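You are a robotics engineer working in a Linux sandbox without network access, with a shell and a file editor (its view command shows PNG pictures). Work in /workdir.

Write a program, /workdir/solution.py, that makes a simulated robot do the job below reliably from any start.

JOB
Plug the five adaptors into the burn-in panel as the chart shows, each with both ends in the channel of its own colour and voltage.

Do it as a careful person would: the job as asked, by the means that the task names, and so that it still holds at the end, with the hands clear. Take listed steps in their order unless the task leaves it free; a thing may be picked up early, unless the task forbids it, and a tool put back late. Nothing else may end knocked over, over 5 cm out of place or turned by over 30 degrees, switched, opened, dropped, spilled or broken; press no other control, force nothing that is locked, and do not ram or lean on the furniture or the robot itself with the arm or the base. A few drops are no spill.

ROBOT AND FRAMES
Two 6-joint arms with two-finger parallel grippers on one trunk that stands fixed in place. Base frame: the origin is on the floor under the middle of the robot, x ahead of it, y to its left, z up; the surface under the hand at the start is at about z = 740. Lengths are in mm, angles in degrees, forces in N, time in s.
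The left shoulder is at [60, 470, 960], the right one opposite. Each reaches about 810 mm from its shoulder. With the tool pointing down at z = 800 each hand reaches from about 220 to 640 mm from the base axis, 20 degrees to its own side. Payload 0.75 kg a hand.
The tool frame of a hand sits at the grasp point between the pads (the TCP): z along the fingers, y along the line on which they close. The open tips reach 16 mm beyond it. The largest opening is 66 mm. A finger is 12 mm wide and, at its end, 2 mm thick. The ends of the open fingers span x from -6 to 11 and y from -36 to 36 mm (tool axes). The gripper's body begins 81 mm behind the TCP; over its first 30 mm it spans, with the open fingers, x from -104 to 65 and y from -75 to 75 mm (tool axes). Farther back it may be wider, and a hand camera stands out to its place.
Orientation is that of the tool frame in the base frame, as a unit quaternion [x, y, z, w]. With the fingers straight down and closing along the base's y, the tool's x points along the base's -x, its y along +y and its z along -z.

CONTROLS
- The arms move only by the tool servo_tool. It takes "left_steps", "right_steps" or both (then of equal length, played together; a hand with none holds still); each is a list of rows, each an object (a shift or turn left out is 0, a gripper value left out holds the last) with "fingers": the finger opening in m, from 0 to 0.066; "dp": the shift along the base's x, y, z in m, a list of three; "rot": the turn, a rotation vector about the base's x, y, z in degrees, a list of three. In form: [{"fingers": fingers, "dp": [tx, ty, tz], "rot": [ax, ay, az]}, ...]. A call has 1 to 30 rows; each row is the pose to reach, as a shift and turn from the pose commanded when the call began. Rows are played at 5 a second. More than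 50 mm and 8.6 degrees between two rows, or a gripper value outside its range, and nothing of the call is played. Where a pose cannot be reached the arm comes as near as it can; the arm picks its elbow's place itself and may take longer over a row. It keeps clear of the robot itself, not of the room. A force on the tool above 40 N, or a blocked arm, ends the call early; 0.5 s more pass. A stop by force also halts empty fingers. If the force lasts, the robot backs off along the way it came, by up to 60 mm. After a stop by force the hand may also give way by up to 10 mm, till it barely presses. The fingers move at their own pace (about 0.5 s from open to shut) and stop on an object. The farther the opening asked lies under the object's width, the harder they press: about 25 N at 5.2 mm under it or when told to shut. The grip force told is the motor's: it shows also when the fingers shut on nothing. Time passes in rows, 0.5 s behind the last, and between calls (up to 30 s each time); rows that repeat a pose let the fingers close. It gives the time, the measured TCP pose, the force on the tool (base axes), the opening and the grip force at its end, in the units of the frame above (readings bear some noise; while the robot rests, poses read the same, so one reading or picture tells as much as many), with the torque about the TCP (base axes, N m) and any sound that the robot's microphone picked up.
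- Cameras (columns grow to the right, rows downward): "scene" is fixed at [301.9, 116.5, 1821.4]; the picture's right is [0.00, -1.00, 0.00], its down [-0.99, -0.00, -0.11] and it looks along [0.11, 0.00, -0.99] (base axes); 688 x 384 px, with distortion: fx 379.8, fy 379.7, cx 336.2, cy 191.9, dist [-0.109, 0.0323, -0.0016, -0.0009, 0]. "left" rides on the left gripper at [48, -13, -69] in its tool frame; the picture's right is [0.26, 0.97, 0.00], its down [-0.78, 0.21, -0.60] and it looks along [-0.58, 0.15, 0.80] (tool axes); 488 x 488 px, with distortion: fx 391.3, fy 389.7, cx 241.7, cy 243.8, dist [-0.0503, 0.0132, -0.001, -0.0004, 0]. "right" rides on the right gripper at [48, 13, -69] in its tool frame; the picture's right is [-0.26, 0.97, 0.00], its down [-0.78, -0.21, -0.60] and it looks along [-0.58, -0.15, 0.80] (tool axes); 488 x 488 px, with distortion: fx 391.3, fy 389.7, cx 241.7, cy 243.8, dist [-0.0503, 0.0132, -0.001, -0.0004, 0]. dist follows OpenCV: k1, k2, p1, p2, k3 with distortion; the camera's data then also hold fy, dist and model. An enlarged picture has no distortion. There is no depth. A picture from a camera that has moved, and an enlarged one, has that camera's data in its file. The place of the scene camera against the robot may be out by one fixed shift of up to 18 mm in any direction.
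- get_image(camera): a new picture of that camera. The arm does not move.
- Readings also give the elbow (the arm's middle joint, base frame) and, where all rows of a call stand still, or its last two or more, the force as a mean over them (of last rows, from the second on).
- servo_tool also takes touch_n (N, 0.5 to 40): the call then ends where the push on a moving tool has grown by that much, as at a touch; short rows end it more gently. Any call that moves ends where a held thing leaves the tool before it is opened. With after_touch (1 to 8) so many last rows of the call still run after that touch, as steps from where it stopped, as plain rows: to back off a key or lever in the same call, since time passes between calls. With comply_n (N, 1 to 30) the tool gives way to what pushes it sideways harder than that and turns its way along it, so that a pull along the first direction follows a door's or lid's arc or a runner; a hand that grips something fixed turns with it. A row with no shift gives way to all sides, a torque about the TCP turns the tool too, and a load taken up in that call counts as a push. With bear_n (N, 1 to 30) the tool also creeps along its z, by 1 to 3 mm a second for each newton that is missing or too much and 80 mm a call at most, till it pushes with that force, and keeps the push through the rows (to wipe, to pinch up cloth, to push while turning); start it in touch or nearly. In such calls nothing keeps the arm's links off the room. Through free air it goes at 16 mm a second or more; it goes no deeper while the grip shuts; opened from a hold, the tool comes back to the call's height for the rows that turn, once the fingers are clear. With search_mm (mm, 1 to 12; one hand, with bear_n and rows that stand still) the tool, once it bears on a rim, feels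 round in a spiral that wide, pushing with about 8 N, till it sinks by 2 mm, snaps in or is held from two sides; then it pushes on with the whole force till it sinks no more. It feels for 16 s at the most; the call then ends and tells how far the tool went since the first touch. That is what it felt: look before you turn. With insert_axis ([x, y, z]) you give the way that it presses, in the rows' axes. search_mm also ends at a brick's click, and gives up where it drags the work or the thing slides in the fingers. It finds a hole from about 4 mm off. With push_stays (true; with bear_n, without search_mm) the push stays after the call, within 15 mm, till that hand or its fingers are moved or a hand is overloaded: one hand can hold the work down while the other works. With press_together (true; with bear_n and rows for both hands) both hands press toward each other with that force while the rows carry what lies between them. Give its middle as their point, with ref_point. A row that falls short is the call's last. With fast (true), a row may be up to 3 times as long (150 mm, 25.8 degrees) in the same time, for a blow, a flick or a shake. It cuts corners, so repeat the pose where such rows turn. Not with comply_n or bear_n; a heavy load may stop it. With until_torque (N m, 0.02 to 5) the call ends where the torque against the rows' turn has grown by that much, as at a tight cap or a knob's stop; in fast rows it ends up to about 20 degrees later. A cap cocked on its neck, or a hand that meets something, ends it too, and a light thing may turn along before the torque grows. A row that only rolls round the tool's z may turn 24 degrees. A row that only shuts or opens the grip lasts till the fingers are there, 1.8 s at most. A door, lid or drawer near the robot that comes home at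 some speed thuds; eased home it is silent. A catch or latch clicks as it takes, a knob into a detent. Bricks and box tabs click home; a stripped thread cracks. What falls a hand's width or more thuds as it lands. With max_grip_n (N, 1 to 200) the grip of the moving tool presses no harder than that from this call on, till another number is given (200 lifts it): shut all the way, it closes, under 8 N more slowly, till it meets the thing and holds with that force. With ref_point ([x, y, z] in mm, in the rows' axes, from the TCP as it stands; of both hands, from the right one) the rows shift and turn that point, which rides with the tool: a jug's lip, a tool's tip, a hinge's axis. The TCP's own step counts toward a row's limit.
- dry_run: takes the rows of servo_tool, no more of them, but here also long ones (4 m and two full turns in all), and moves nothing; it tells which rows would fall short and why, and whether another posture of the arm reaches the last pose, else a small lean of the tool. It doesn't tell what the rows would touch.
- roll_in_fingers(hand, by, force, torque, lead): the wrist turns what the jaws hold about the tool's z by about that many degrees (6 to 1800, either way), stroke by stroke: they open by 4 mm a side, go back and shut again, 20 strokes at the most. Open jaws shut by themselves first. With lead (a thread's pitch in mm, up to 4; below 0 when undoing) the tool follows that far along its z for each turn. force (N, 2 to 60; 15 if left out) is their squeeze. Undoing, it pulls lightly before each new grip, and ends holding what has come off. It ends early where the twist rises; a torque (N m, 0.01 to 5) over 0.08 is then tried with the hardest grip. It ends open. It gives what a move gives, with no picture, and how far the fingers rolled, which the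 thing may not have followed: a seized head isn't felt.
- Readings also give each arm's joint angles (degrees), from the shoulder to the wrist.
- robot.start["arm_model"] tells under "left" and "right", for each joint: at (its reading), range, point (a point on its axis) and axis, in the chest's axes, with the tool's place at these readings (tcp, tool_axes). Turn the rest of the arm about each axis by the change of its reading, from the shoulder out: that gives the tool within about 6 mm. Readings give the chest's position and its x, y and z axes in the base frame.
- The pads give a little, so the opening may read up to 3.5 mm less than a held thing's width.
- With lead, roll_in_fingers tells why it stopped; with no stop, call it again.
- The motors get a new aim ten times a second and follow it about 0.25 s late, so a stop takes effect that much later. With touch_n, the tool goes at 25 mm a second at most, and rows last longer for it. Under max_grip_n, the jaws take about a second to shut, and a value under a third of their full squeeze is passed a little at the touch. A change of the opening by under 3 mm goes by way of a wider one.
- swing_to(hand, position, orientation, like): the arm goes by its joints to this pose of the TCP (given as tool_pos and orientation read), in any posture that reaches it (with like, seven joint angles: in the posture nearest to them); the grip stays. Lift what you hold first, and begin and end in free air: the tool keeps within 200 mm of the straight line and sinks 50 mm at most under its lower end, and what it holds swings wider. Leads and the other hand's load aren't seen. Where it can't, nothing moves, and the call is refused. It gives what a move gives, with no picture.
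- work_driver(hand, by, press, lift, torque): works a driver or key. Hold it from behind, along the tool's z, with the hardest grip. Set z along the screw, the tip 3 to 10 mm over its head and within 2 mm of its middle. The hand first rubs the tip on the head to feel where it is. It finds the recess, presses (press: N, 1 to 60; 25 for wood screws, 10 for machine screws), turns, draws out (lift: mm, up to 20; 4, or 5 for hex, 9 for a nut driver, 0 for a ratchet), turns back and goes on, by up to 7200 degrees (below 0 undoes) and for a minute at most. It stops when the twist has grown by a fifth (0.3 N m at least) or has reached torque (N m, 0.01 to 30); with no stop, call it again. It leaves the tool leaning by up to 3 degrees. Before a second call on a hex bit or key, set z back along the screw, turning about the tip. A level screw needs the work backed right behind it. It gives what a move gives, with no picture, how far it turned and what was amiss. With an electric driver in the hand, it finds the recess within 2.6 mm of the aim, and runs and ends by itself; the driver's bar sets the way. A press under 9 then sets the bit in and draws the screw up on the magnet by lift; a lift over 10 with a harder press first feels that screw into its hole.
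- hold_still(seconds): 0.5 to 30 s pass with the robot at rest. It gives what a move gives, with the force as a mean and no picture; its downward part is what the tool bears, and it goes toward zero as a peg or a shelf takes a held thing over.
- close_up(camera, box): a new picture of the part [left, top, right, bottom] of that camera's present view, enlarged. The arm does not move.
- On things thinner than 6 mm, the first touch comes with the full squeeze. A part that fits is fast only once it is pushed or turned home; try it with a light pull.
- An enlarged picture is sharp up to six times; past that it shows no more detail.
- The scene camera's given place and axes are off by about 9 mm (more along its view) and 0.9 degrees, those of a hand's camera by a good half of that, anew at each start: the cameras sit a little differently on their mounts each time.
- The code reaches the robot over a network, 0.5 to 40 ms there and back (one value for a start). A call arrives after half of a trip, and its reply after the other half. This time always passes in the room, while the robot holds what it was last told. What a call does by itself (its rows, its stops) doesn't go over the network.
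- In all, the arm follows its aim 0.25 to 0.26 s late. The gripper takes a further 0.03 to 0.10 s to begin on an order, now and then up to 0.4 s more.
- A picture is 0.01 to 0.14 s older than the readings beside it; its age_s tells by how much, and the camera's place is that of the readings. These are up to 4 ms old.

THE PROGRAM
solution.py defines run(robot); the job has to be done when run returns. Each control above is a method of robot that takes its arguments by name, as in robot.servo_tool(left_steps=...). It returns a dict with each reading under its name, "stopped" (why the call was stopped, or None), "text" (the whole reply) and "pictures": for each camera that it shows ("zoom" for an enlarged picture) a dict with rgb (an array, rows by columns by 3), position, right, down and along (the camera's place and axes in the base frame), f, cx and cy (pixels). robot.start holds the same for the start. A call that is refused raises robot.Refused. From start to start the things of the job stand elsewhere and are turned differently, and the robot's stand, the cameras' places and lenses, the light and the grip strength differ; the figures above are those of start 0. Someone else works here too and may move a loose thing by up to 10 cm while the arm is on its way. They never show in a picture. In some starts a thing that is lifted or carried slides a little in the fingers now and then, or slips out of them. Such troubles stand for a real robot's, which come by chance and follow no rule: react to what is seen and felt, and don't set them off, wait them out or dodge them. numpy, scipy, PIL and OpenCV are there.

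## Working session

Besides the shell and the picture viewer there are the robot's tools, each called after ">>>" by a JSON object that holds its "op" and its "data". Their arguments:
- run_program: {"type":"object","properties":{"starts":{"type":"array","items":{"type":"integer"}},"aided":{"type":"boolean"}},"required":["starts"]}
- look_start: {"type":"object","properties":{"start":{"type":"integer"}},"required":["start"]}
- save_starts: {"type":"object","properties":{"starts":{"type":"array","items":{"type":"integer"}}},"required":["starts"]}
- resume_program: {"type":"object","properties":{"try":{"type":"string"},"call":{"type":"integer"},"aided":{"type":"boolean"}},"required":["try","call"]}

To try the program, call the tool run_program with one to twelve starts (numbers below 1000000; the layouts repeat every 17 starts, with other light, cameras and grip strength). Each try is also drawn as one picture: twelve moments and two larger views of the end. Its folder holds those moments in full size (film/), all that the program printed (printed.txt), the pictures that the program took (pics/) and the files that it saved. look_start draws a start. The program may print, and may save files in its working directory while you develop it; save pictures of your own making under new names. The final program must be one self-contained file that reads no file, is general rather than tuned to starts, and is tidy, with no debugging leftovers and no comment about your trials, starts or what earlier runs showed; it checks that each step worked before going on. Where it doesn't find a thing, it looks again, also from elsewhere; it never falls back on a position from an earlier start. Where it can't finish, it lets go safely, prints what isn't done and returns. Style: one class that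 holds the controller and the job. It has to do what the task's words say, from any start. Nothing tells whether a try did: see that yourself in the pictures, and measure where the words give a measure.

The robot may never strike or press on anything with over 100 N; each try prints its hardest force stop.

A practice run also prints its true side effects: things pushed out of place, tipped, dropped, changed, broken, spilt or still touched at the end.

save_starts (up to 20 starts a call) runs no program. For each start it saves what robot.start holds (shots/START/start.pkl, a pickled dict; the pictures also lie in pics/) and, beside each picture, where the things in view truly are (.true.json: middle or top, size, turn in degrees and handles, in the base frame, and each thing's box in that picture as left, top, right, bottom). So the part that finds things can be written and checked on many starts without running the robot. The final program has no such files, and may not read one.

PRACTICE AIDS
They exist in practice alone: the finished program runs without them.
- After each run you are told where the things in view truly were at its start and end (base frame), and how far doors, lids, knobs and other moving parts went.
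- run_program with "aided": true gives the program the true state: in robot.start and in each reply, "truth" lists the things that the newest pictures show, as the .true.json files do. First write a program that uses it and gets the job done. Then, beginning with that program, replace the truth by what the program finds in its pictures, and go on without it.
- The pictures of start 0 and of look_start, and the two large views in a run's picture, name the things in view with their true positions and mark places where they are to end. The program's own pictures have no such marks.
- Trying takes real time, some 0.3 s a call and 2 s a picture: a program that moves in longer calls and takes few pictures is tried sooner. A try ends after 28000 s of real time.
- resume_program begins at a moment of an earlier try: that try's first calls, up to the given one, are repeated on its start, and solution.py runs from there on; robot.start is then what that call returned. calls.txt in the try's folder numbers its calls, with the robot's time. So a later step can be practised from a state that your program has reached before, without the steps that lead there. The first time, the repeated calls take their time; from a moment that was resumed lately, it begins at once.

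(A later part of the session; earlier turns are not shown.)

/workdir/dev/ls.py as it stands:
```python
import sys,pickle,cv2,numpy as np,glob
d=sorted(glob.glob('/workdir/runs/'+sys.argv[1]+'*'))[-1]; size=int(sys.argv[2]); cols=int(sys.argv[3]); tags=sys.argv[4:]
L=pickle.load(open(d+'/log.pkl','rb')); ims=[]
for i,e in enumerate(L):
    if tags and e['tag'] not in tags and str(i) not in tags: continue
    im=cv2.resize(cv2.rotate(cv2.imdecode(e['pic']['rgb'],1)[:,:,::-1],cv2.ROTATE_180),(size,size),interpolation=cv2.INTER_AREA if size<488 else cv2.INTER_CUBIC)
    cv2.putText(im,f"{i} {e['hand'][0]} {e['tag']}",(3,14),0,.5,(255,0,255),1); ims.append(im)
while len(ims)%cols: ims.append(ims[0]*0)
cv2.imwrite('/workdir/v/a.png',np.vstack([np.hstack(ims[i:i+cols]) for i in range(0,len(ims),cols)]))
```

>>> {"op": "run_program", "data": {"starts": [7,8,9,0,4,11,13,15,16,1,6,10]}}

```text
start 7: the program ran to its end; ended at 27 s after 21 calls; force stops 0; side effects: none; picture: runs/015_start7/film.png
truly, at the start (base frame, mm): adaptor lead middle [302.0, 184.0, 743.0]; mains adaptor middle [411.0, 257.0, 752.0], turned -66.0 degrees; barrel plug middle [441.0, 214.0, 746.0], turned -71.0 degrees; adaptor lead middle [307.0, 356.0, 743.0]; mains adaptor middle [441.0, 370.0, 752.0], turned -96.0 degrees; barrel plug middle [439.0, 318.0, 746.0], turned -96.0 degrees; adaptor lead middle [312.0, 64.0, 743.0]; mains adaptor middle [441.0, 21.0, 752.0], turned -119.0 degrees; barrel plug middle [418.0, -25.0, 746.0], turned -120.0 degrees; adaptor lead middle [320.0, -77.0, 743.0]; mains adaptor middle [449.0, -115.0, 752.0], turned -118.0 degrees; barrel plug middle [428.0, -163.0, 746.0], turned -118.0 degrees; adaptor lead middle [336.0, 97.0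, 744.0]; mains adaptor middle [457.0, 157.0, 752.0], turned -76.0 degrees; barrel plug middle [474.0, 108.0, 746.0], turned -76.0 degrees; bus bar middle [358.0, -375.0, 755.0], turned -90.0 degrees
truly, at the end (base frame, mm): adaptor lead middle [302.0, 184.0, 743.0]; mains adaptor middle [411.0, 257.0, 752.0], turned -66.0 degrees; barrel plug middle [441.0, 214.0, 746.0], turned -71.0 degrees; adaptor lead middle [307.0, 356.0, 743.0]; mains adaptor middle [441.0, 370.0, 752.0], turned -96.0 degrees; barrel plug middle [439.0, 318.0, 746.0], turned -96.0 degrees; adaptor lead middle [312.0, 64.0, 743.0]; mains adaptor middle [441.0, 21.0, 752.0], turned -119.0 degrees; barrel plug middle [418.0, -25.0, 746.0], turned -120.0 degrees; adaptor lead middle [320.0, -77.0, 743.0]; mains adaptor middle [449.0, -115.0, 752.0], turned -118.0 degrees; barrel plug middle [428.0, -163.0, 746.0], turned -118.0 degrees; adaptor lead middle [336.0, 97.0, 744.0]; mains adaptor middle [457.0, 157.0, 752.0], turned -76.0 degrees; barrel plug middle [474.0, 108.0, 746.0], turned -76.0 degrees; bus bar middle [358.0, -375.0, 755.0], turned -90.0 degrees

start 8: the program ran to its end; ended at 27 s after 21 calls; force stops 0; side effects: none; picture: runs/015_start8/film.png
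truly, at the start (base frame, mm): adaptor lead middle [328.0, 219.0, 744.0]; mains adaptor middle [447.0, 282.0, 752.0], turned -73.0 degrees; barrel plug middle [465.0, 233.0, 746.0], turned -74.0 degrees; adaptor lead middle [323.0, 344.0, 743.0]; mains adaptor middle [443.0, 404.0, 752.0], turned -75.0 degrees; barrel plug middle [460.0, 355.0, 746.0], turned -75.0 degrees; adaptor lead middle [299.0, -47.0, 743.0]; mains adaptor middle [424.0, 1.0, 752.0], turned -81.0 degrees; barrel plug middle [437.0, -50.0, 746.0], turned -81.0 degrees; adaptor lead middle [327.0, -190.0, 743.0]; mains adaptor middle [440.0, -116.0, 752.0], turned -69.0 degrees; barrel plug middle [462.0, -163.0, 746.0], turned -69.0 degrees; adaptor lead middle [350.0, 186.0, 744.0]; mains adaptor middle [488.0, 176.0, 752.0], turned -107.0 degrees; barrel plug middle [470.0, 127.0, 746.0], turned -97.0 degrees; bus bar middle [358.0, -375.0, 755.0], turned -90.0 degrees
truly, at the end (base frame, mm): adaptor lead middle [328.0, 219.0, 744.0]; mains adaptor middle [447.0, 282.0, 752.0], turned -73.0 degrees; barrel plug middle [465.0, 233.0, 746.0], turned -74.0 degrees; adaptor lead middle [323.0, 344.0, 743.0]; mains adaptor middle [443.0, 404.0, 752.0], turned -75.0 degrees; barrel plug middle [460.0, 355.0, 746.0], turned -75.0 degrees; adaptor lead middle [299.0, -47.0, 743.0]; mains adaptor middle [424.0, 1.0, 752.0], turned -81.0 degrees; barrel plug middle [437.0, -50.0, 746.0], turned -81.0 degrees; adaptor lead middle [327.0, -190.0, 743.0]; mains adaptor middle [440.0, -116.0, 752.0], turned -69.0 degrees; barrel plug middle [462.0, -163.0, 746.0], turned -69.0 degrees; adaptor lead middle [350.0, 186.0, 744.0]; mains adaptor middle [488.0, 176.0, 752.0], turned -107.0 degrees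; barrel plug middle [470.0, 127.0, 746.0], turned -97.0 degrees; bus bar middle [358.0, -375.0, 755.0], turned -90.0 degrees

start 9: the program ran to its end; ended at 27 s after 21 calls; force stops 0; side effects: none; picture: runs/015_start9/film.png
truly, at the start (base frame, mm): adaptor lead middle [320.0, 254.0, 744.0]; mains adaptor middle [451.0, 283.0, 752.0], turned -89.0 degrees; barrel plug middle [456.0, 231.0, 746.0], turned -90.0 degrees; adaptor lead middle [339.0, 391.0, 743.0]; mains adaptor middle [473.0, 390.0, 752.0], turned -102.0 degrees; barrel plug middle [466.0, 338.0, 746.0], turned -102.0 degrees; adaptor lead middle [331.0, 68.0, 743.0]; mains adaptor middle [463.0, 38.0, 752.0], turned -115.0 degrees; barrel plug middle [444.0, -11.0, 746.0], turned -115.0 degrees; adaptor lead middle [286.0, -176.0, 743.0]; mains adaptor middle [390.0, -91.0, 752.0], turned -62.0 degrees; barrel plug middle [418.0, -135.0, 746.0], turned -62.0 degrees; adaptor lead middle [367.0, 204.0, 744.0]; mains adaptor middle [494.0, 162.0, 752.0], turned -118.0 degrees; barrel plug middle [473.0, 114.0, 746.0], turned -120.0 degrees
truly, at the end (base frame, mm): adaptor lead middle [320.0, 254.0, 744.0]; mains adaptor middle [451.0, 283.0, 752.0], turned -89.0 degrees; barrel plug middle [456.0, 231.0, 746.0], turned -90.0 degrees; adaptor lead middle [339.0, 391.0, 743.0]; mains adaptor middle [473.0, 390.0, 752.0], turned -102.0 degrees; barrel plug middle [466.0, 338.0, 746.0], turned -102.0 degrees; adaptor lead middle [331.0, 68.0, 743.0]; mains adaptor middle [463.0, 38.0, 752.0], turned -115.0 degrees; barrel plug middle [444.0, -11.0, 746.0], turned -115.0 degrees; adaptor lead middle [286.0, -176.0, 743.0]; mains adaptor middle [390.0,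 -91.0, 752.0], turned -62.0 degrees; barrel plug middle [418.0, -135.0, 746.0], turned -62.0 degrees; adaptor lead middle [367.0, 204.0, 744.0]; mains adaptor middle [494.0, 162.0, 752.0], turned -118.0 degrees; barrel plug middle [473.0, 114.0, 746.0], turned -120.0 degrees; bus bar middle [358.0, -375.0, 755.0], turned -90.0 degrees

start 0: the program ran to its end; ended at 27 s after 21 calls; force stops 0; side effects: none; picture: runs/015_start0/film.png
truly, at the start (base frame, mm): adaptor lead middle [330.0, 246.0, 744.0]; mains adaptor middle [463.0, 264.0, 752.0], turned -92.0 degrees; barrel plug middle [464.0, 212.0, 746.0], turned -93.0 degrees; adaptor lead middle [336.0, 315.0, 744.0]; mains adaptor middle [439.0, 401.0, 752.0], turned -59.0 degrees; barrel plug middle [468.0, 357.0, 746.0], turned -65.0 degrees; adaptor lead middle [334.0, 52.0, 743.0]; mains adaptor middle [465.0, 21.0, 752.0], turned -114.0 degrees; barrel plug middle [446.0, -28.0, 746.0], turned -116.0 degrees; adaptor lead middle [290.0, -140.0, 743.0]; mains adaptor middle [411.0, -82.0, 752.0], turned -76.0 degrees; barrel plug middle [427.0, -131.0, 746.0], turned -76.0 degrees; adaptor lead middle [317.0, 123.0, 744.0]; mains adaptor middle [455.0, 137.0, 752.0], turned -92.0 degrees; barrel plug middle [447.0, 86.0, 746.0], turned -97.0 degrees
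truly, at the end (base frame, mm): adaptor lead middle [330.0, 246.0, 744.0]; mains adaptor middle [463.0, 264.0, 752.0], turned -92.0 degrees; barrel plug middle [464.0, 212.0, 746.0], turned -93.0 degrees; adaptor lead middle [336.0, 315.0, 744.0]; mains adaptor middle [439.0, 401.0, 752.0], turned -59.0 degrees; barrel plug middle [468.0, 357.0, 746.0], turned -65.0 degrees; adaptor lead middle [334.0, 52.0, 743.0]; mains adaptor middle [465.0, 21.0, 752.0], turned -114.0 degrees; barrel plug middle [446.0, -28.0, 746.0], turned -116.0 degrees; adaptor lead middle [290.0, -140.0, 743.0]; mains adaptor middle [411.0, -82.0, 752.0], turned -76.0 degrees; barrel plug middle [427.0, -131.0, 746.0], turned -76.0 degrees; adaptor lead middle [317.0, 123.0, 744.0]; mains adaptor middle [455.0, 137.0, 752.0], turned -92.0 degrees; barrel plug middle [447.0, 86.0, 746.0], turned -97.0 degrees; bus bar middle [358.0, -375.0, 755.0], turned -90.0 degrees

start 4: the program ran to its end; ended at 27 s after 21 calls; force stops 0; side effects: none; picture: runs/015_start4/film.png
truly, at the start (base frame, mm): adaptor lead middle [270.0, 238.0, 744.0]; mains adaptor middle [404.0, 255.0, 752.0], turned -96.0 degrees; barrel plug middle [404.0, 203.0, 746.0], turned -94.0 degrees; adaptor lead middle [355.0, 307.0, 743.0]; mains adaptor middle [478.0, 371.0, 752.0], turned -73.0 degrees; barrel plug middle [489.0, 319.0, 746.0], turned -70.0 degrees; adaptor lead middle [312.0, -26.0, 743.0]; mains adaptor middle [431.0, 37.0, 752.0], turned -74.0 degrees; barrel plug middle [449.0, -12.0, 746.0], turned -74.0 degrees; adaptor lead middle [272.0, -113.0, 743.0]; mains adaptor middle [402.0, -78.0, 752.0], turned -87.0 degrees; barrel plug middle [409.0, -129.0, 746.0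], turned -87.0 degrees; adaptor lead middle [361.0, 139.0, 743.0]; mains adaptor middle [491.0, 172.0, 752.0], turned -88.0 degrees; barrel plug middle [497.0, 120.0, 746.0], turned -88.0 degrees; bus bar middle [358.0, -375.0, 755.0], turned -90.0 degrees
truly, at the end (base frame, mm): adaptor lead middle [270.0, 238.0, 744.0]; mains adaptor middle [404.0, 255.0, 752.0], turned -96.0 degrees; barrel plug middle [404.0, 203.0, 746.0], turned -94.0 degrees; adaptor lead middle [355.0, 307.0, 743.0]; mains adaptor middle [478.0, 371.0, 752.0], turned -73.0 degrees; barrel plug middle [489.0, 319.0, 746.0], turned -70.0 degrees; adaptor lead middle [312.0, -26.0, 743.0]; mains adaptor middle [431.0, 37.0, 752.0], turned -74.0 degrees; barrel plug middle [449.0, -12.0, 746.0], turned -74.0 degrees; adaptor lead middle [272.0, -113.0, 743.0]; mains adaptor middle [402.0, -78.0, 752.0], turned -87.0 degrees; barrel plug middle [409.0, -129.0, 746.0], turned -87.0 degrees; adaptor lead middle [361.0, 139.0, 743.0]; mains adaptor middle [491.0, 172.0, 752.0], turned -88.0 degrees; barrel plug middle [497.0, 120.0, 746.0], turned -88.0 degrees; bus bar middle [358.0, -375.0, 755.0], turned -90.0 degrees

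start 11: the program ran to its end; ended at 27 s after 21 calls; force stops 0; side effects: none; picture: runs/015_start11/film.png
truly, at the start (base frame, mm): adaptor lead middle [292.0, 213.0, 744.0]; mains adaptor middle [421.0, 248.0, 752.0], turned -84.0 degrees; barrel plug middle [430.0, 197.0, 746.0], turned -88.0 degrees; adaptor lead middle [276.0, 379.0, 743.0]; mains adaptor middle [406.0, 414.0, 752.0], turned -86.0 degrees; barrel plug middle [413.0, 363.0, 746.0], turned -86.0 degrees; adaptor lead middle [316.0, 52.0, 743.0]; mains adaptor middle [440.0, -2.0, 752.0], turned -125.0 degrees; barrel plug middle [414.0, -46.0, 746.0], turned -125.0 degrees; adaptor lead middle [344.0, -99.0, 743.0]; mains adaptor middle [478.0, -111.0, 752.0], turned -106.0 degrees; barrel plug middle [467.0, -162.0, 746.0], turned -107.0 degrees; adaptor lead middle [330.0, 176.0, 743.0]; mains adaptor middle [460.0, 138.0, 752.0], turned -118.0 degrees; barrel plug middle [439.0, 91.0, 746.0], turned -118.0 degrees; bus bar middle [358.0, -375.0, 755.0], turned -90.0 degrees
truly, at the end (base frame, mm): adaptor lead middle [292.0, 213.0, 744.0]; mains adaptor middle [421.0, 248.0, 752.0], turned -84.0 degrees; barrel plug middle [430.0, 197.0, 746.0], turned -88.0 degrees; adaptor lead middle [276.0, 379.0, 743.0]; mains adaptor middle [406.0, 414.0, 752.0], turned -86.0 degrees; barrel plug middle [413.0, 363.0, 746.0], turned -86.0 degrees; adaptor lead middle [316.0, 52.0, 743.0]; mains adaptor middle [440.0, -2.0, 752.0], turned -125.0 degrees; barrel plug middle [414.0, -46.0, 746.0], turned -125.0 degrees; adaptor lead middle [344.0, -99.0, 743.0]; mains adaptor middle [478.0, -111.0, 752.0], turned -106.0 degrees; barrel plug middle [467.0, -162.0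, 746.0], turned -107.0 degrees; adaptor lead middle [330.0, 176.0, 743.0]; mains adaptor middle [460.0, 138.0, 752.0], turned -118.0 degrees; barrel plug middle [439.0, 91.0, 746.0], turned -118.0 degrees; bus bar middle [358.0, -375.0, 755.0], turned -90.0 degrees

start 13: the program ran to its end; ended at 26 s after 21 calls; force stops 0; side effects: none; picture: runs/015_start13/film.png
truly, at the start (base frame, mm): adaptor lead middle [289.0, 189.0, 744.0]; mains adaptor middle [399.0, 264.0, 752.0], turned -62.0 degrees; barrel plug middle [421.0, 226.0, 746.0], turned -64.0 degrees; adaptor lead middle [319.0, 325.0, 743.0]; mains adaptor middle [418.0, 416.0, 752.0], turned -59.0 degrees; barrel plug middle [448.0, 373.0, 746.0], turned -59.0 degrees; adaptor lead middle [301.0, -11.0, 745.0]; mains adaptor middle [444.0, 30.0, 752.0], turned -94.0 degrees; barrel plug middle [413.0, 6.0, 746.0], turned -65.0 degrees; adaptor lead middle [365.0, -213.0, 743.0]; mains adaptor middle [461.0, -118.0, 752.0], turned -57.0 degrees; barrel plug middle [492.0, -160.0, 746.0], turned -57.0 degrees; adaptor lead middle [338.0, 169.0, 744.0]; mains adaptor middle [473.0, 170.0, 752.0], turned -101.0 degrees; barrel plug middle [467.0, 118.0, 746.0], turned -101.0 degrees; bus bar middle [358.0, -375.0, 755.0], turned -90.0 degrees
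truly, at the end (base frame, mm): adaptor lead middle [289.0, 189.0, 744.0]; mains adaptor middle [399.0, 264.0, 752.0], turned -62.0 degrees; barrel plug middle [421.0, 226.0, 746.0], turned -64.0 degrees; adaptor lead middle [319.0, 325.0, 743.0]; mains adaptor middle [418.0, 416.0, 752.0], turned -59.0 degrees; barrel plug middle [448.0, 373.0, 746.0], turned -59.0 degrees; adaptor lead middle [301.0, -11.0, 745.0]; mains adaptor middle [444.0, 30.0, 752.0], turned -94.0 degrees; barrel plug middle [413.0, 6.0, 746.0], turned -65.0 degrees; adaptor lead middle [365.0, -213.0, 743.0]; mains adaptor middle [461.0, -118.0, 752.0], turned -57.0 degrees; barrel plug middle [492.0, -160.0, 746.0], turned -57.0 degrees; adaptor lead middle [338.0, 169.0, 744.0]; mains adaptor middle [473.0, 170.0, 752.0], turned -101.0 degrees; barrel plug middle [467.0, 118.0, 746.0], turned -101.0 degrees; bus bar middle [358.0, -375.0, 755.0], turned -90.0 degrees

start 15: the program ran to its end; ended at 27 s after 21 calls; force stops 0; side effects: none; picture: runs/015_start15/film.png
truly, at the start (base frame, mm): adaptor lead middle [358.0, 270.0, 743.0]; mains adaptor middle [489.0, 303.0, 752.0], turned -87.0 degrees; barrel plug middle [495.0, 251.0, 746.0], turned -88.0 degrees; adaptor lead middle [366.0, 445.0, 743.0]; mains adaptor middle [494.0, 406.0, 752.0], turned -118.0 degrees; barrel plug middle [473.0, 359.0, 746.0], turned -118.0 degrees; adaptor lead middle [345.0, -56.0, 744.0]; mains adaptor middle [434.0, 45.0, 752.0], turned -53.0 degrees; barrel plug middle [468.0, 6.0, 746.0], turned -53.0 degrees; adaptor lead middle [308.0, -110.0, 743.0]; mains adaptor middle [442.0, -110.0, 752.0], turned -100.0 degrees; barrel plug middle [436.0, -162.0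, 746.0], turned -100.0 degrees; adaptor lead middle [341.0, 152.0, 743.0]; mains adaptor middle [469.0, 195.0, 752.0], turned -83.0 degrees; barrel plug middle [479.0, 144.0, 746.0], turned -83.0 degrees
truly, at the end (base frame, mm): adaptor lead middle [358.0, 270.0, 743.0]; mains adaptor middle [489.0, 303.0, 752.0], turned -87.0 degrees; barrel plug middle [495.0, 251.0, 746.0], turned -88.0 degrees; adaptor lead middle [366.0, 445.0, 743.0]; mains adaptor middle [494.0, 406.0, 752.0], turned -118.0 degrees; barrel plug middle [473.0, 359.0, 746.0], turned -118.0 degrees; adaptor lead middle [345.0, -56.0, 744.0]; mains adaptor middle [434.0, 45.0, 752.0], turned -53.0 degrees; barrel plug middle [468.0, 6.0, 746.0], turned -53.0 degrees; adaptor lead middle [308.0, -110.0, 743.0]; mains adaptor middle [442.0, -110.0, 752.0], turned -100.0 degrees; barrel plug middle [436.0, -162.0, 746.0], turned -100.0 degrees; adaptor lead middle [341.0, 152.0, 743.0]; mains adaptor middle [469.0, 195.0, 752.0], turned -83.0 degrees; barrel plug middle [479.0, 144.0, 746.0], turned -83.0 degrees; bus bar middle [358.0, -375.0, 755.0], turned -90.0 degrees

start 16: the program ran to its end; ended at 28 s after 21 calls; force stops 0; side effects: none; picture: runs/015_start16/film.png
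truly, at the start (base frame, mm): adaptor lead middle [296.0, 289.0, 743.0]; mains adaptor middle [430.0, 309.0, 752.0], turned -93.0 degrees; barrel plug middle [430.0, 257.0, 746.0], turned -93.0 degrees; adaptor lead middle [289.0, 396.0, 743.0]; mains adaptor middle [422.0, 412.0, 752.0], turned -95.0 degrees; barrel plug middle [422.0, 360.0, 746.0], turned -95.0 degrees; adaptor lead middle [312.0, 22.0, 744.0]; mains adaptor middle [448.0, 15.0, 752.0], turned -102.0 degrees; barrel plug middle [437.0, -35.0, 746.0], turned -104.0 degrees; adaptor lead middle [343.0, -113.0, 743.0]; mains adaptor middle [473.0, -148.0, 752.0], turned -117.0 degrees; barrel plug middle [453.0, -196.0, 746.0], turned -117.0 degrees; adaptor lead middle [332.0, 77.0, 743.0]; mains adaptor middle [432.0, 167.0, 752.0], turned -60.0 degrees; barrel plug middle [462.0, 124.0, 746.0], turned -60.0 degrees; earth bar middle [390.0, -375.0, 753.0], turned -90.0 degrees
truly, at the end (base frame, mm): adaptor lead middle [296.0, 289.0, 743.0]; mains adaptor middle [430.0, 309.0, 752.0], turned -93.0 degrees; barrel plug middle [430.0, 257.0, 746.0], turned -93.0 degrees; adaptor lead middle [289.0, 396.0, 743.0]; mains adaptor middle [422.0, 412.0, 752.0], turned -95.0 degrees; barrel plug middle [422.0, 360.0, 746.0], turned -95.0 degrees; adaptor lead middle [312.0, 22.0, 744.0]; mains adaptor middle [448.0, 15.0, 752.0], turned -102.0 degrees; barrel plug middle [437.0, -35.0, 746.0], turned -104.0 degrees; adaptor lead middle [343.0, -113.0, 743.0]; mains adaptor middle [473.0, -148.0, 752.0], turned -117.0 degrees; barrel plug middle [453.0, -196.0, 746.0], turned -117.0 degrees; adaptor lead middle [332.0, 77.0, 743.0]; mains adaptor middle [432.0, 167.0, 752.0], turned -60.0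 degrees; barrel plug middle [462.0, 124.0, 746.0], turned -60.0 degrees; bus bar middle [358.0, -375.0, 755.0], turned -90.0 degrees

start 1: the program ran to its end; ended at 29 s after 21 calls; force stops 0; side effects: none; picture: runs/015_start1/film.png
truly, at the start (base frame, mm): adaptor lead middle [360.0, 326.0, 743.0]; mains adaptor middle [487.0, 282.0, 752.0], turned -121.0 degrees; barrel plug middle [463.0, 235.0, 746.0], turned -121.0 degrees; adaptor lead middle [335.0, 433.0, 743.0]; mains adaptor middle [470.0, 429.0, 752.0], turned -103.0 degrees; barrel plug middle [462.0, 378.0, 746.0], turned -103.0 degrees; adaptor lead middle [304.0, -24.0, 743.0]; mains adaptor middle [425.0, 35.0, 752.0], turned -75.0 degrees; barrel plug middle [442.0, -14.0, 746.0], turned -76.0 degrees; adaptor lead middle [294.0, -97.0, 744.0]; mains adaptor middle [428.0, -122.0, 752.0], turned -113.0 degrees; barrel plug middle [410.0, -170.0, 746.0], turned -114.0 degrees; adaptor lead middle [342.0, 116.0, 743.0]; mains adaptor middle [471.0, 154.0, 752.0], turned -86.0 degrees; barrel plug middle [479.0, 102.0, 746.0], turned -86.0 degrees
truly, at the end (base frame, mm): adaptor lead middle [360.0, 326.0, 743.0]; mains adaptor middle [487.0, 282.0, 752.0], turned -121.0 degrees; barrel plug middle [463.0, 235.0, 746.0], turned -121.0 degrees; adaptor lead middle [335.0, 433.0, 743.0]; mains adaptor middle [470.0, 429.0, 752.0], turned -103.0 degrees; barrel plug middle [462.0, 378.0, 746.0], turned -103.0 degrees; adaptor lead middle [304.0, -24.0, 743.0]; mains adaptor middle [425.0, 35.0, 752.0], turned -75.0 degrees; barrel plug middle [442.0, -14.0, 746.0], turned -76.0 degrees; adaptor lead middle [294.0, -97.0, 744.0]; mains adaptor middle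 [428.0, -122.0, 752.0], turned -113.0 degrees; barrel plug middle [410.0, -170.0, 746.0], turned -114.0 degrees; adaptor lead middle [342.0, 116.0, 743.0]; mains adaptor middle [471.0, 154.0, 752.0], turned -86.0 degrees; barrel plug middle [479.0, 102.0, 746.0], turned -86.0 degrees; bus bar middle [358.0, -375.0, 755.0], turned -90.0 degrees

start 6: the program ran to its end; ended at 28 s after 21 calls; force stops 0; side effects: none; picture: runs/015_start6/film.png
truly, at the start (base frame, mm): adaptor lead middle [268.0, 280.0, 743.0]; mains adaptor middle [401.0, 260.0, 752.0], turned -110.0 degrees; barrel plug middle [387.0, 210.0, 746.0], turned -110.0 degrees; adaptor lead middle [321.0, 385.0, 743.0]; mains adaptor middle [455.0, 397.0, 752.0], turned -96.0 degrees; barrel plug middle [453.0, 345.0, 746.0], turned -96.0 degrees; adaptor lead middle [305.0, 17.0, 743.0]; mains adaptor middle [434.0, 53.0, 752.0], turned -86.0 degrees; barrel plug middle [442.0, 1.0, 746.0], turned -86.0 degrees; adaptor lead middle [282.0, -168.0, 743.0]; mains adaptor middle [392.0, -90.0, 752.0], turned -66.0 degrees; barrel plug middle [416.0, -136.0, 746.0], turned -66.0 degrees; adaptor lead middle [364.0, 105.0, 743.0]; mains adaptor middle [475.0, 182.0, 752.0], turned -67.0 degrees; barrel plug middle [499.0, 136.0, 746.0], turned -67.0 degrees; earth bar middle [390.0, -375.0, 753.0], turned -90.0 degrees
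truly, at the end (base frame, mm): adaptor lead middle [268.0, 280.0, 743.0]; mains adaptor middle [401.0, 260.0, 752.0], turned -110.0 degrees; barrel plug middle [387.0, 210.0, 746.0], turned -110.0 degrees; adaptor lead middle [321.0, 385.0, 743.0]; mains adaptor middle [455.0, 397.0, 752.0], turned -96.0 degrees; barrel plug middle [453.0, 345.0, 746.0], turned -96.0 degrees; adaptor lead middle [305.0, 17.0, 743.0]; mains adaptor middle [434.0, 53.0, 752.0], turned -86.0 degrees; barrel plug middle [442.0, 1.0, 746.0], turned -86.0 degrees; adaptor lead middle [282.0, -168.0, 743.0]; mains adaptor middle [392.0, -90.0, 752.0], turned -66.0 degrees; barrel plug middle [416.0, -136.0, 746.0], turned -66.0 degrees; adaptor lead middle [364.0, 105.0, 743.0]; mains adaptor middle [475.0, 182.0, 752.0], turned -67.0 degrees; barrel plug middle [499.0, 136.0, 746.0], turned -67.0 degrees; bus bar middle [358.0, -375.0, 755.0], turned -90.0 degrees

start 10: the program ran to its end; ended at 28 s after 21 calls; force stops 0; side effects: none; picture: runs/015_start10/film.png
truly, at the start (base frame, mm): adaptor lead middle [347.0, 198.0, 743.0]; mains adaptor middle [453.0, 268.0, 752.0], turned -55.0 degrees; barrel plug middle [485.0, 228.0, 746.0], turned -55.0 degrees; adaptor lead middle [325.0, 383.0, 743.0]; mains adaptor middle [444.0, 446.0, 752.0], turned -74.0 degrees; barrel plug middle [462.0, 397.0, 746.0], turned -74.0 degrees; adaptor lead middle [307.0, -37.0, 743.0]; mains adaptor middle [424.0, 30.0, 752.0], turned -72.0 degrees; barrel plug middle [444.0, -19.0, 746.0], turned -72.0 degrees; adaptor lead middle [346.0, -211.0, 743.0]; mains adaptor middle [455.0, -150.0, 752.0], turned -58.0 degrees; barrel plug middle [486.0, -192.0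, 746.0], turned -58.0 degrees; adaptor lead middle [302.0, 115.0, 743.0]; mains adaptor middle [429.0, 161.0, 752.0], turned -81.0 degrees; barrel plug middle [440.0, 110.0, 746.0], turned -81.0 degrees
truly, at the end (base frame, mm): adaptor lead middle [347.0, 198.0, 743.0]; mains adaptor middle [453.0, 268.0, 752.0], turned -55.0 degrees; barrel plug middle [485.0, 228.0, 746.0], turned -55.0 degrees; adaptor lead middle [325.0, 383.0, 743.0]; mains adaptor middle [444.0, 446.0, 752.0], turned -74.0 degrees; barrel plug middle [462.0, 397.0, 746.0], turned -74.0 degrees; adaptor lead middle [307.0, -37.0, 743.0]; mains adaptor middle [424.0, 30.0, 752.0], turned -72.0 degrees; barrel plug middle [444.0, -19.0, 746.0], turned -72.0 degrees; adaptor lead middle [346.0, -211.0, 743.0]; mains adaptor middle [455.0, -150.0, 752.0], turned -58.0 degrees; barrel plug middle [486.0, -192.0, 746.0], turned -58.0 degrees; adaptor lead middle [302.0, 115.0, 743.0]; mains adaptor middle [429.0, 161.0, 752.0], turned -81.0 degrees; barrel plug middle [440.0, 110.0, 746.0], turned -81.0 degrees; bus bar middle [358.0, -375.0, 755.0], turned -90.0 degrees
```

```bash
cd /workdir/dev; for s in 7 8 9; do python ls.py 015_start$s 440 4 loops; cp ../v/a.png ../v/s$s.png; done; python -c "
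import cv2,numpy as np
cv2.imwrite('/workdir/v/b.png',np.vstack([cv2.imread('/workdir/v/s%d.png'%s) for s in (7,8,9)]))"; tail -n 8 ../runs/015_start7/trace.txt | cut -c1-150; grep -c UNANCH ../runs/015*/trace.txt | tr '\n' ' '
```

```text
   15  survey -310
   17   look 4 r 149 1.0  [-190.  -306.8  172.4] d [-0.1  4.3  0.3] [0.1 0.6 0.2]
   17  places blum(-86 239 12 y-6) blul(-91 188 6 y-5) whim(-117 133 12 y24) whil(-91 87 7 y19) redm(-70 30 12 y14) blam(-87 -114 12 y-28) redl(-57 -2
   23  MISS left [-240. -124.  200.] [ 1.1 -3.  -5.8] [ 0.8 -0.3 -0.3] [58.0, 51.1, 0.0, 30.9, 8.9, 109.5, 57.1]
   23   look 5 l 395 1.0  [-235.6 -131.1  201. ] d [ 3.3 -4.1  6.7] [-1.6 -0.5 -1.7]
   24   look 6 l 330 0.99  [-239.6  -43.9  193.8] d [-2.2 -0.2 -5.5] [1.  0.7 0.6]
   25   look 7 l 404 1.0  [-238.4    4.1  202.8] d [ 0.7 -0.8 -0.2] [-0.1 -0.8  0.3]
   27   look 8 l 363 1.0  [-240.4  139.   203. ] d [ 1.8 -0.4 -1.4] [-0.1 -1.1  0.3]
../runs/015_start0/trace.txt:0 ../runs/015_start1/trace.txt:0 ../runs/015_start10/trace.txt:0 ../runs/015_start11/trace.txt:0 ../runs/015_start13/trace.txt:0 ../runs/015_start15/trace.txt:0 ../runs/015_start16/trace.txt:0 ../runs/015_start4/trace.txt:0 ../runs/015_start6/trace.txt:0 ../runs/015_start7/trace.txt:0 ../runs/015_start8/trace.txt:0 ../runs/015_start9/trace.txt:0 
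```

View /workdir/v/b.png

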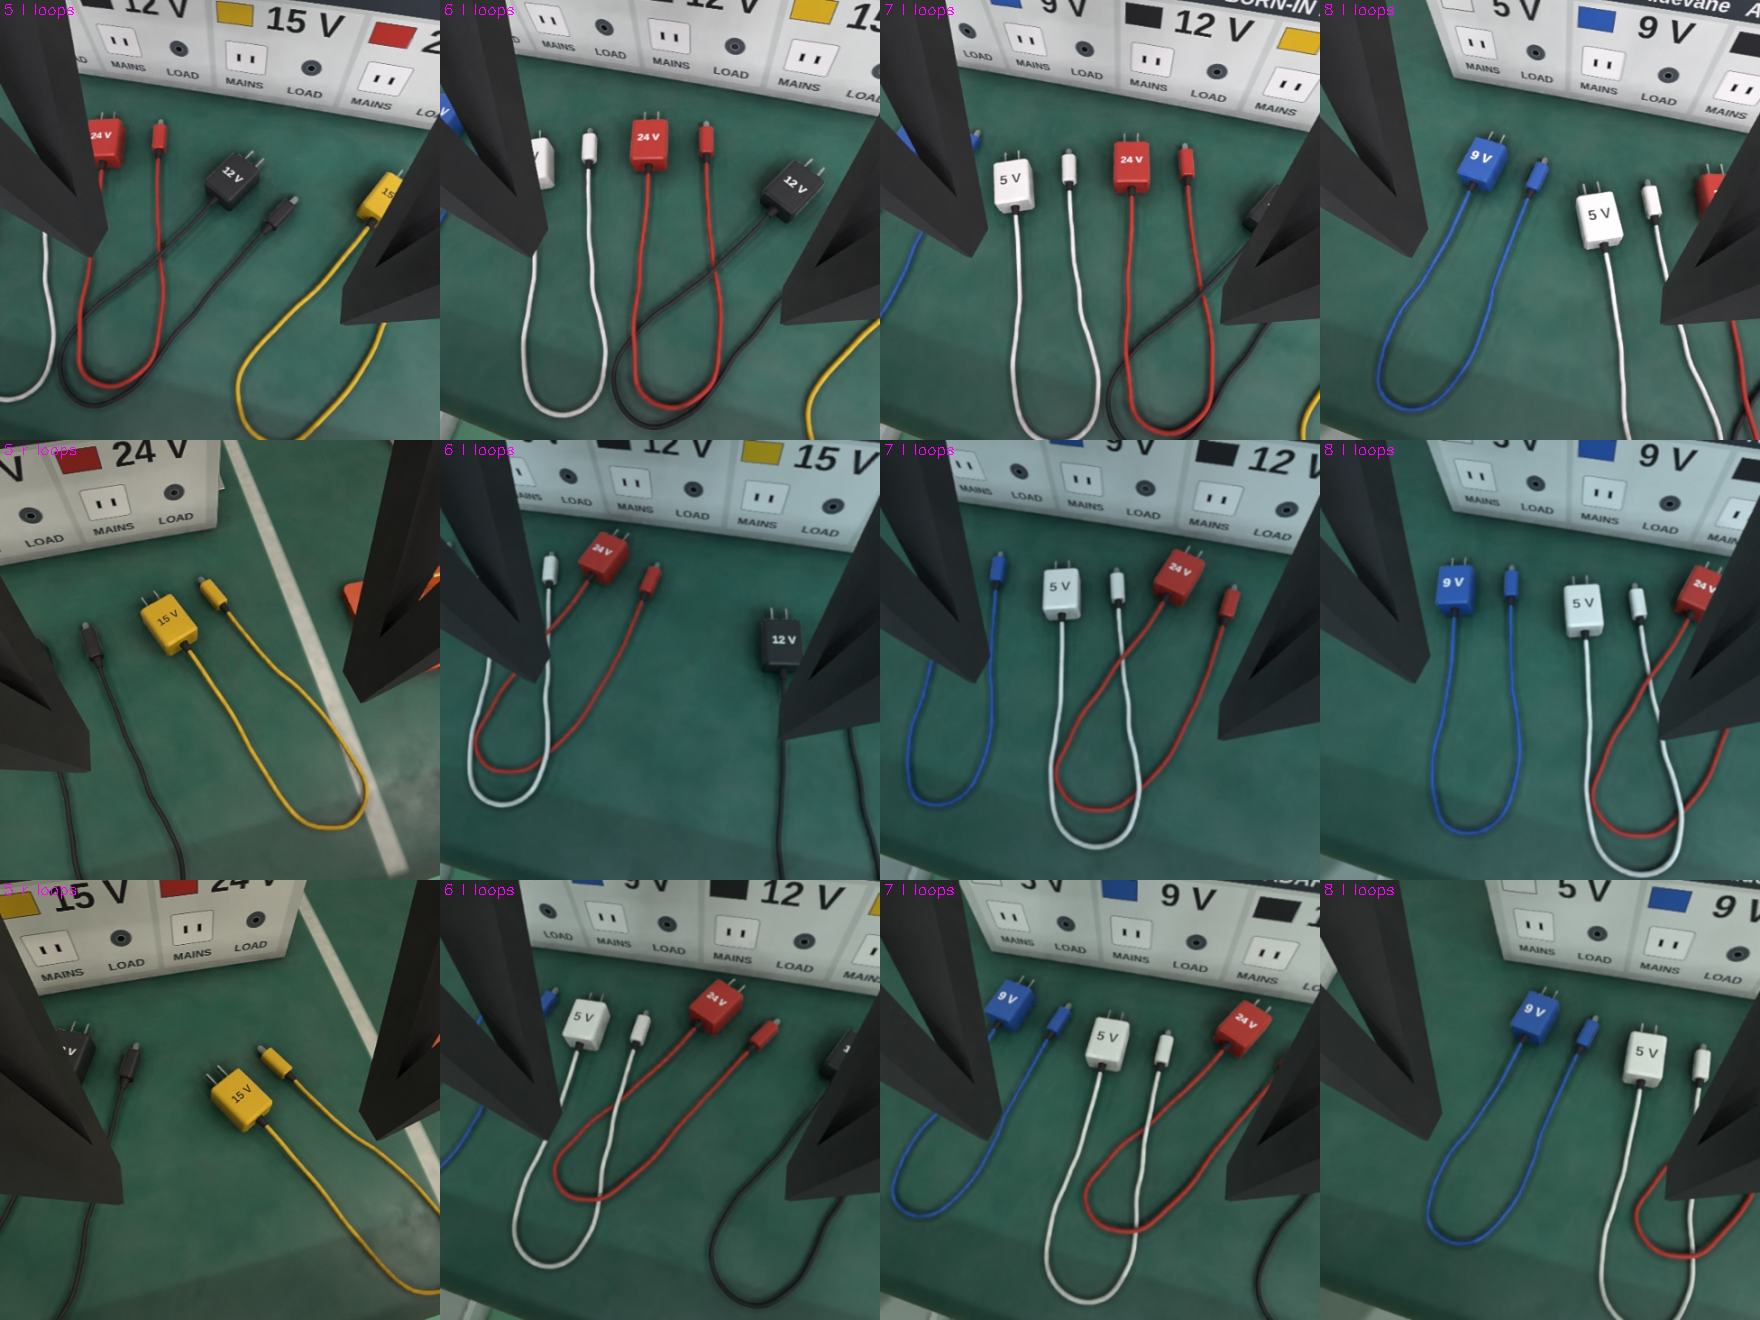

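```bash
cd /workdir/dev; sed -n '288,318p' core.py; grep -n "likeness(\|\.bare\|MAP_\|redness\|\.light\|view.colour" core.py job.py | cut -c1-170; cat offl.py | head -40
```

```text
    points = np.vstack([carry(socket_pose(colour, "mains"), box([0], (-25, -30, -35, -40, -75, -80, -85), (-38, -10, 0, 16, 22)))
                        for colour in COLOURS])
    uv = pixels(view, inv(camera), points)
    colours = sample(view.rgb, uv)[within(view, uv) & (sample(view.hidden, uv) == 0)]
    if len(colours) < 6:
        return None
    return np.median(colours[colours.sum(1) > 0.7 * np.percentile(colours.sum(1), 80)], 0)


def balance(view, grey):
    view.colour = (cv2.GaussianBlur(view.rgb, (0, 0), 0.7) / grey).astype(np.float32)
    total = view.colour.sum(2) + 0.03
    view.redness = (view.colour[..., 0] - view.colour[..., 1]) / total
    view.blueness = (view.colour[..., 2] - view.colour[..., 1]) / total
    view.light = total / 3


def likeness(view, colour):
    """How far each pixel has this colour, from 0 to 1."""
    a, b, light = view.redness, view.blueness, view.light
    if colour == "blue":
        return ramp(b, 0.04, 0.15) * ramp(a, 0.05, 0)
    if colour == "yellow":
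        return ramp(b, -0.1, -0.2) * ramp(a, -0.06, 0.03)
    if colour == "red":
        return ramp(a, 0.1, 0.25) * ramp(b, -0.2, -0.13)
    if colour == "table":
        return ramp(a, -0.05, -0.1) * ramp(b, 0.06, 0.01) * ramp(b, -0.2, -0.14)
    grey = ramp(a, -0.11, -0.04) * ramp(a, 0.12, 0.07) * ramp(b, -0.12, -0.07) * ramp(b, 0.13, 0.08)
    return grey * (ramp(light, 0.5, 0.7) if colour == "white" else ramp(light, 0.6, 0.42))

core.py:37:MAP_X, MAP_Y = np.arange(-340, 0, 2.0), np.arange(-480, 480, 2.0)
core.py:298:    view.colour = (cv2.GaussianBlur(view.rgb, (0, 0), 0.7) / grey).astype(np.float32)
core.py:299:    total = view.colour.sum(2) + 0.03
core.py:300:    view.redness = (view.colour[..., 0] - view.colour[..., 1]) / total
core.py:301:    view.blueness = (view.colour[..., 2] - view.colour[..., 1]) / total
core.py:302:    view.light = total / 3
core.py:305:def likeness(view, colour):
core.py:307:    a, b, light = view.redness, view.blueness, view.light
core.py:413:            verdicts.append(np.median(sample(likeness(view, colour), uv)) > 0.5)
core.py:469:    slope = norm(gaussian_filter1d(profiles(view.colour, uv, normals, reach + 4)[1], 1.5, axis=1, order=1), axis=2)
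core.py:511:    uv, shown = table_pixels(view, MAP_X, MAP_Y, height)
core.py:519:        middle = np.array([MAP_X[i], MAP_Y[j]])
core.py:542:    parts = [(SOLIDS[kind], likeness(view, colour), np.inf)]
core.py:543:    parts += [(SLEEVES[kind], likeness(view, "black"), 16)] if colour != "black" else []
core.py:581:    return likeness(view, plug[0])[inside].sum() / max(inside.sum(), 1)
core.py:594:        shares.extend(sample(likeness(view, shade), uv).max(1)[shown])
core.py:602:    for score, x, y, yaw in plug_candidates(view, likeness(view, colour), kind)[:3]:
job.py:18:        self.bare = np.zeros((len(MAP_X), len(MAP_Y)), np.float32)      # where the table was seen to be bare
job.py:199:                fingers = fit_solids(view, lambda x: inv(mounted(x)), [(solid, likeness(view, "black"), 4) for solid in finger_solids(OPEN)],
job.py:231:        uv, shown = table_pixels(view, MAP_X, MAP_Y, 2)
job.py:233:        marking = sample(likeness(view, "white"), uv) * (abs(MAP_Y) > PANEL_HALF_WIDTH + 30)
job.py:234:        self.bare[shown] = np.maximum(sample(likeness(view, "table"), uv), marking)[shown]
job.py:457:        cost = 600 * (1 - sample(self.bare, np.dstack([points.imag - MAP_Y[0], points.real - MAP_X[0]]) / 2).mean(1))
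exec(open('core.py').read()); exec(open('job.py').read())
import pickle,glob,json,time,sys
np.set_printoptions(suppress=True,precision=1,linewidth=220)
def truth(s):
    t=json.load(open(glob.glob(f'../shots/{s}/pics/*scene*.true.json')[0])); return t if isinstance(t,list) else t.get('things',t)
class Fake:
    Refused=KeyError
    def __init__(r,s): r.start=pickle.load(open(f'../shots/{s}/start.pkl','rb'))
    def get_image(r,camera): return r.start
```

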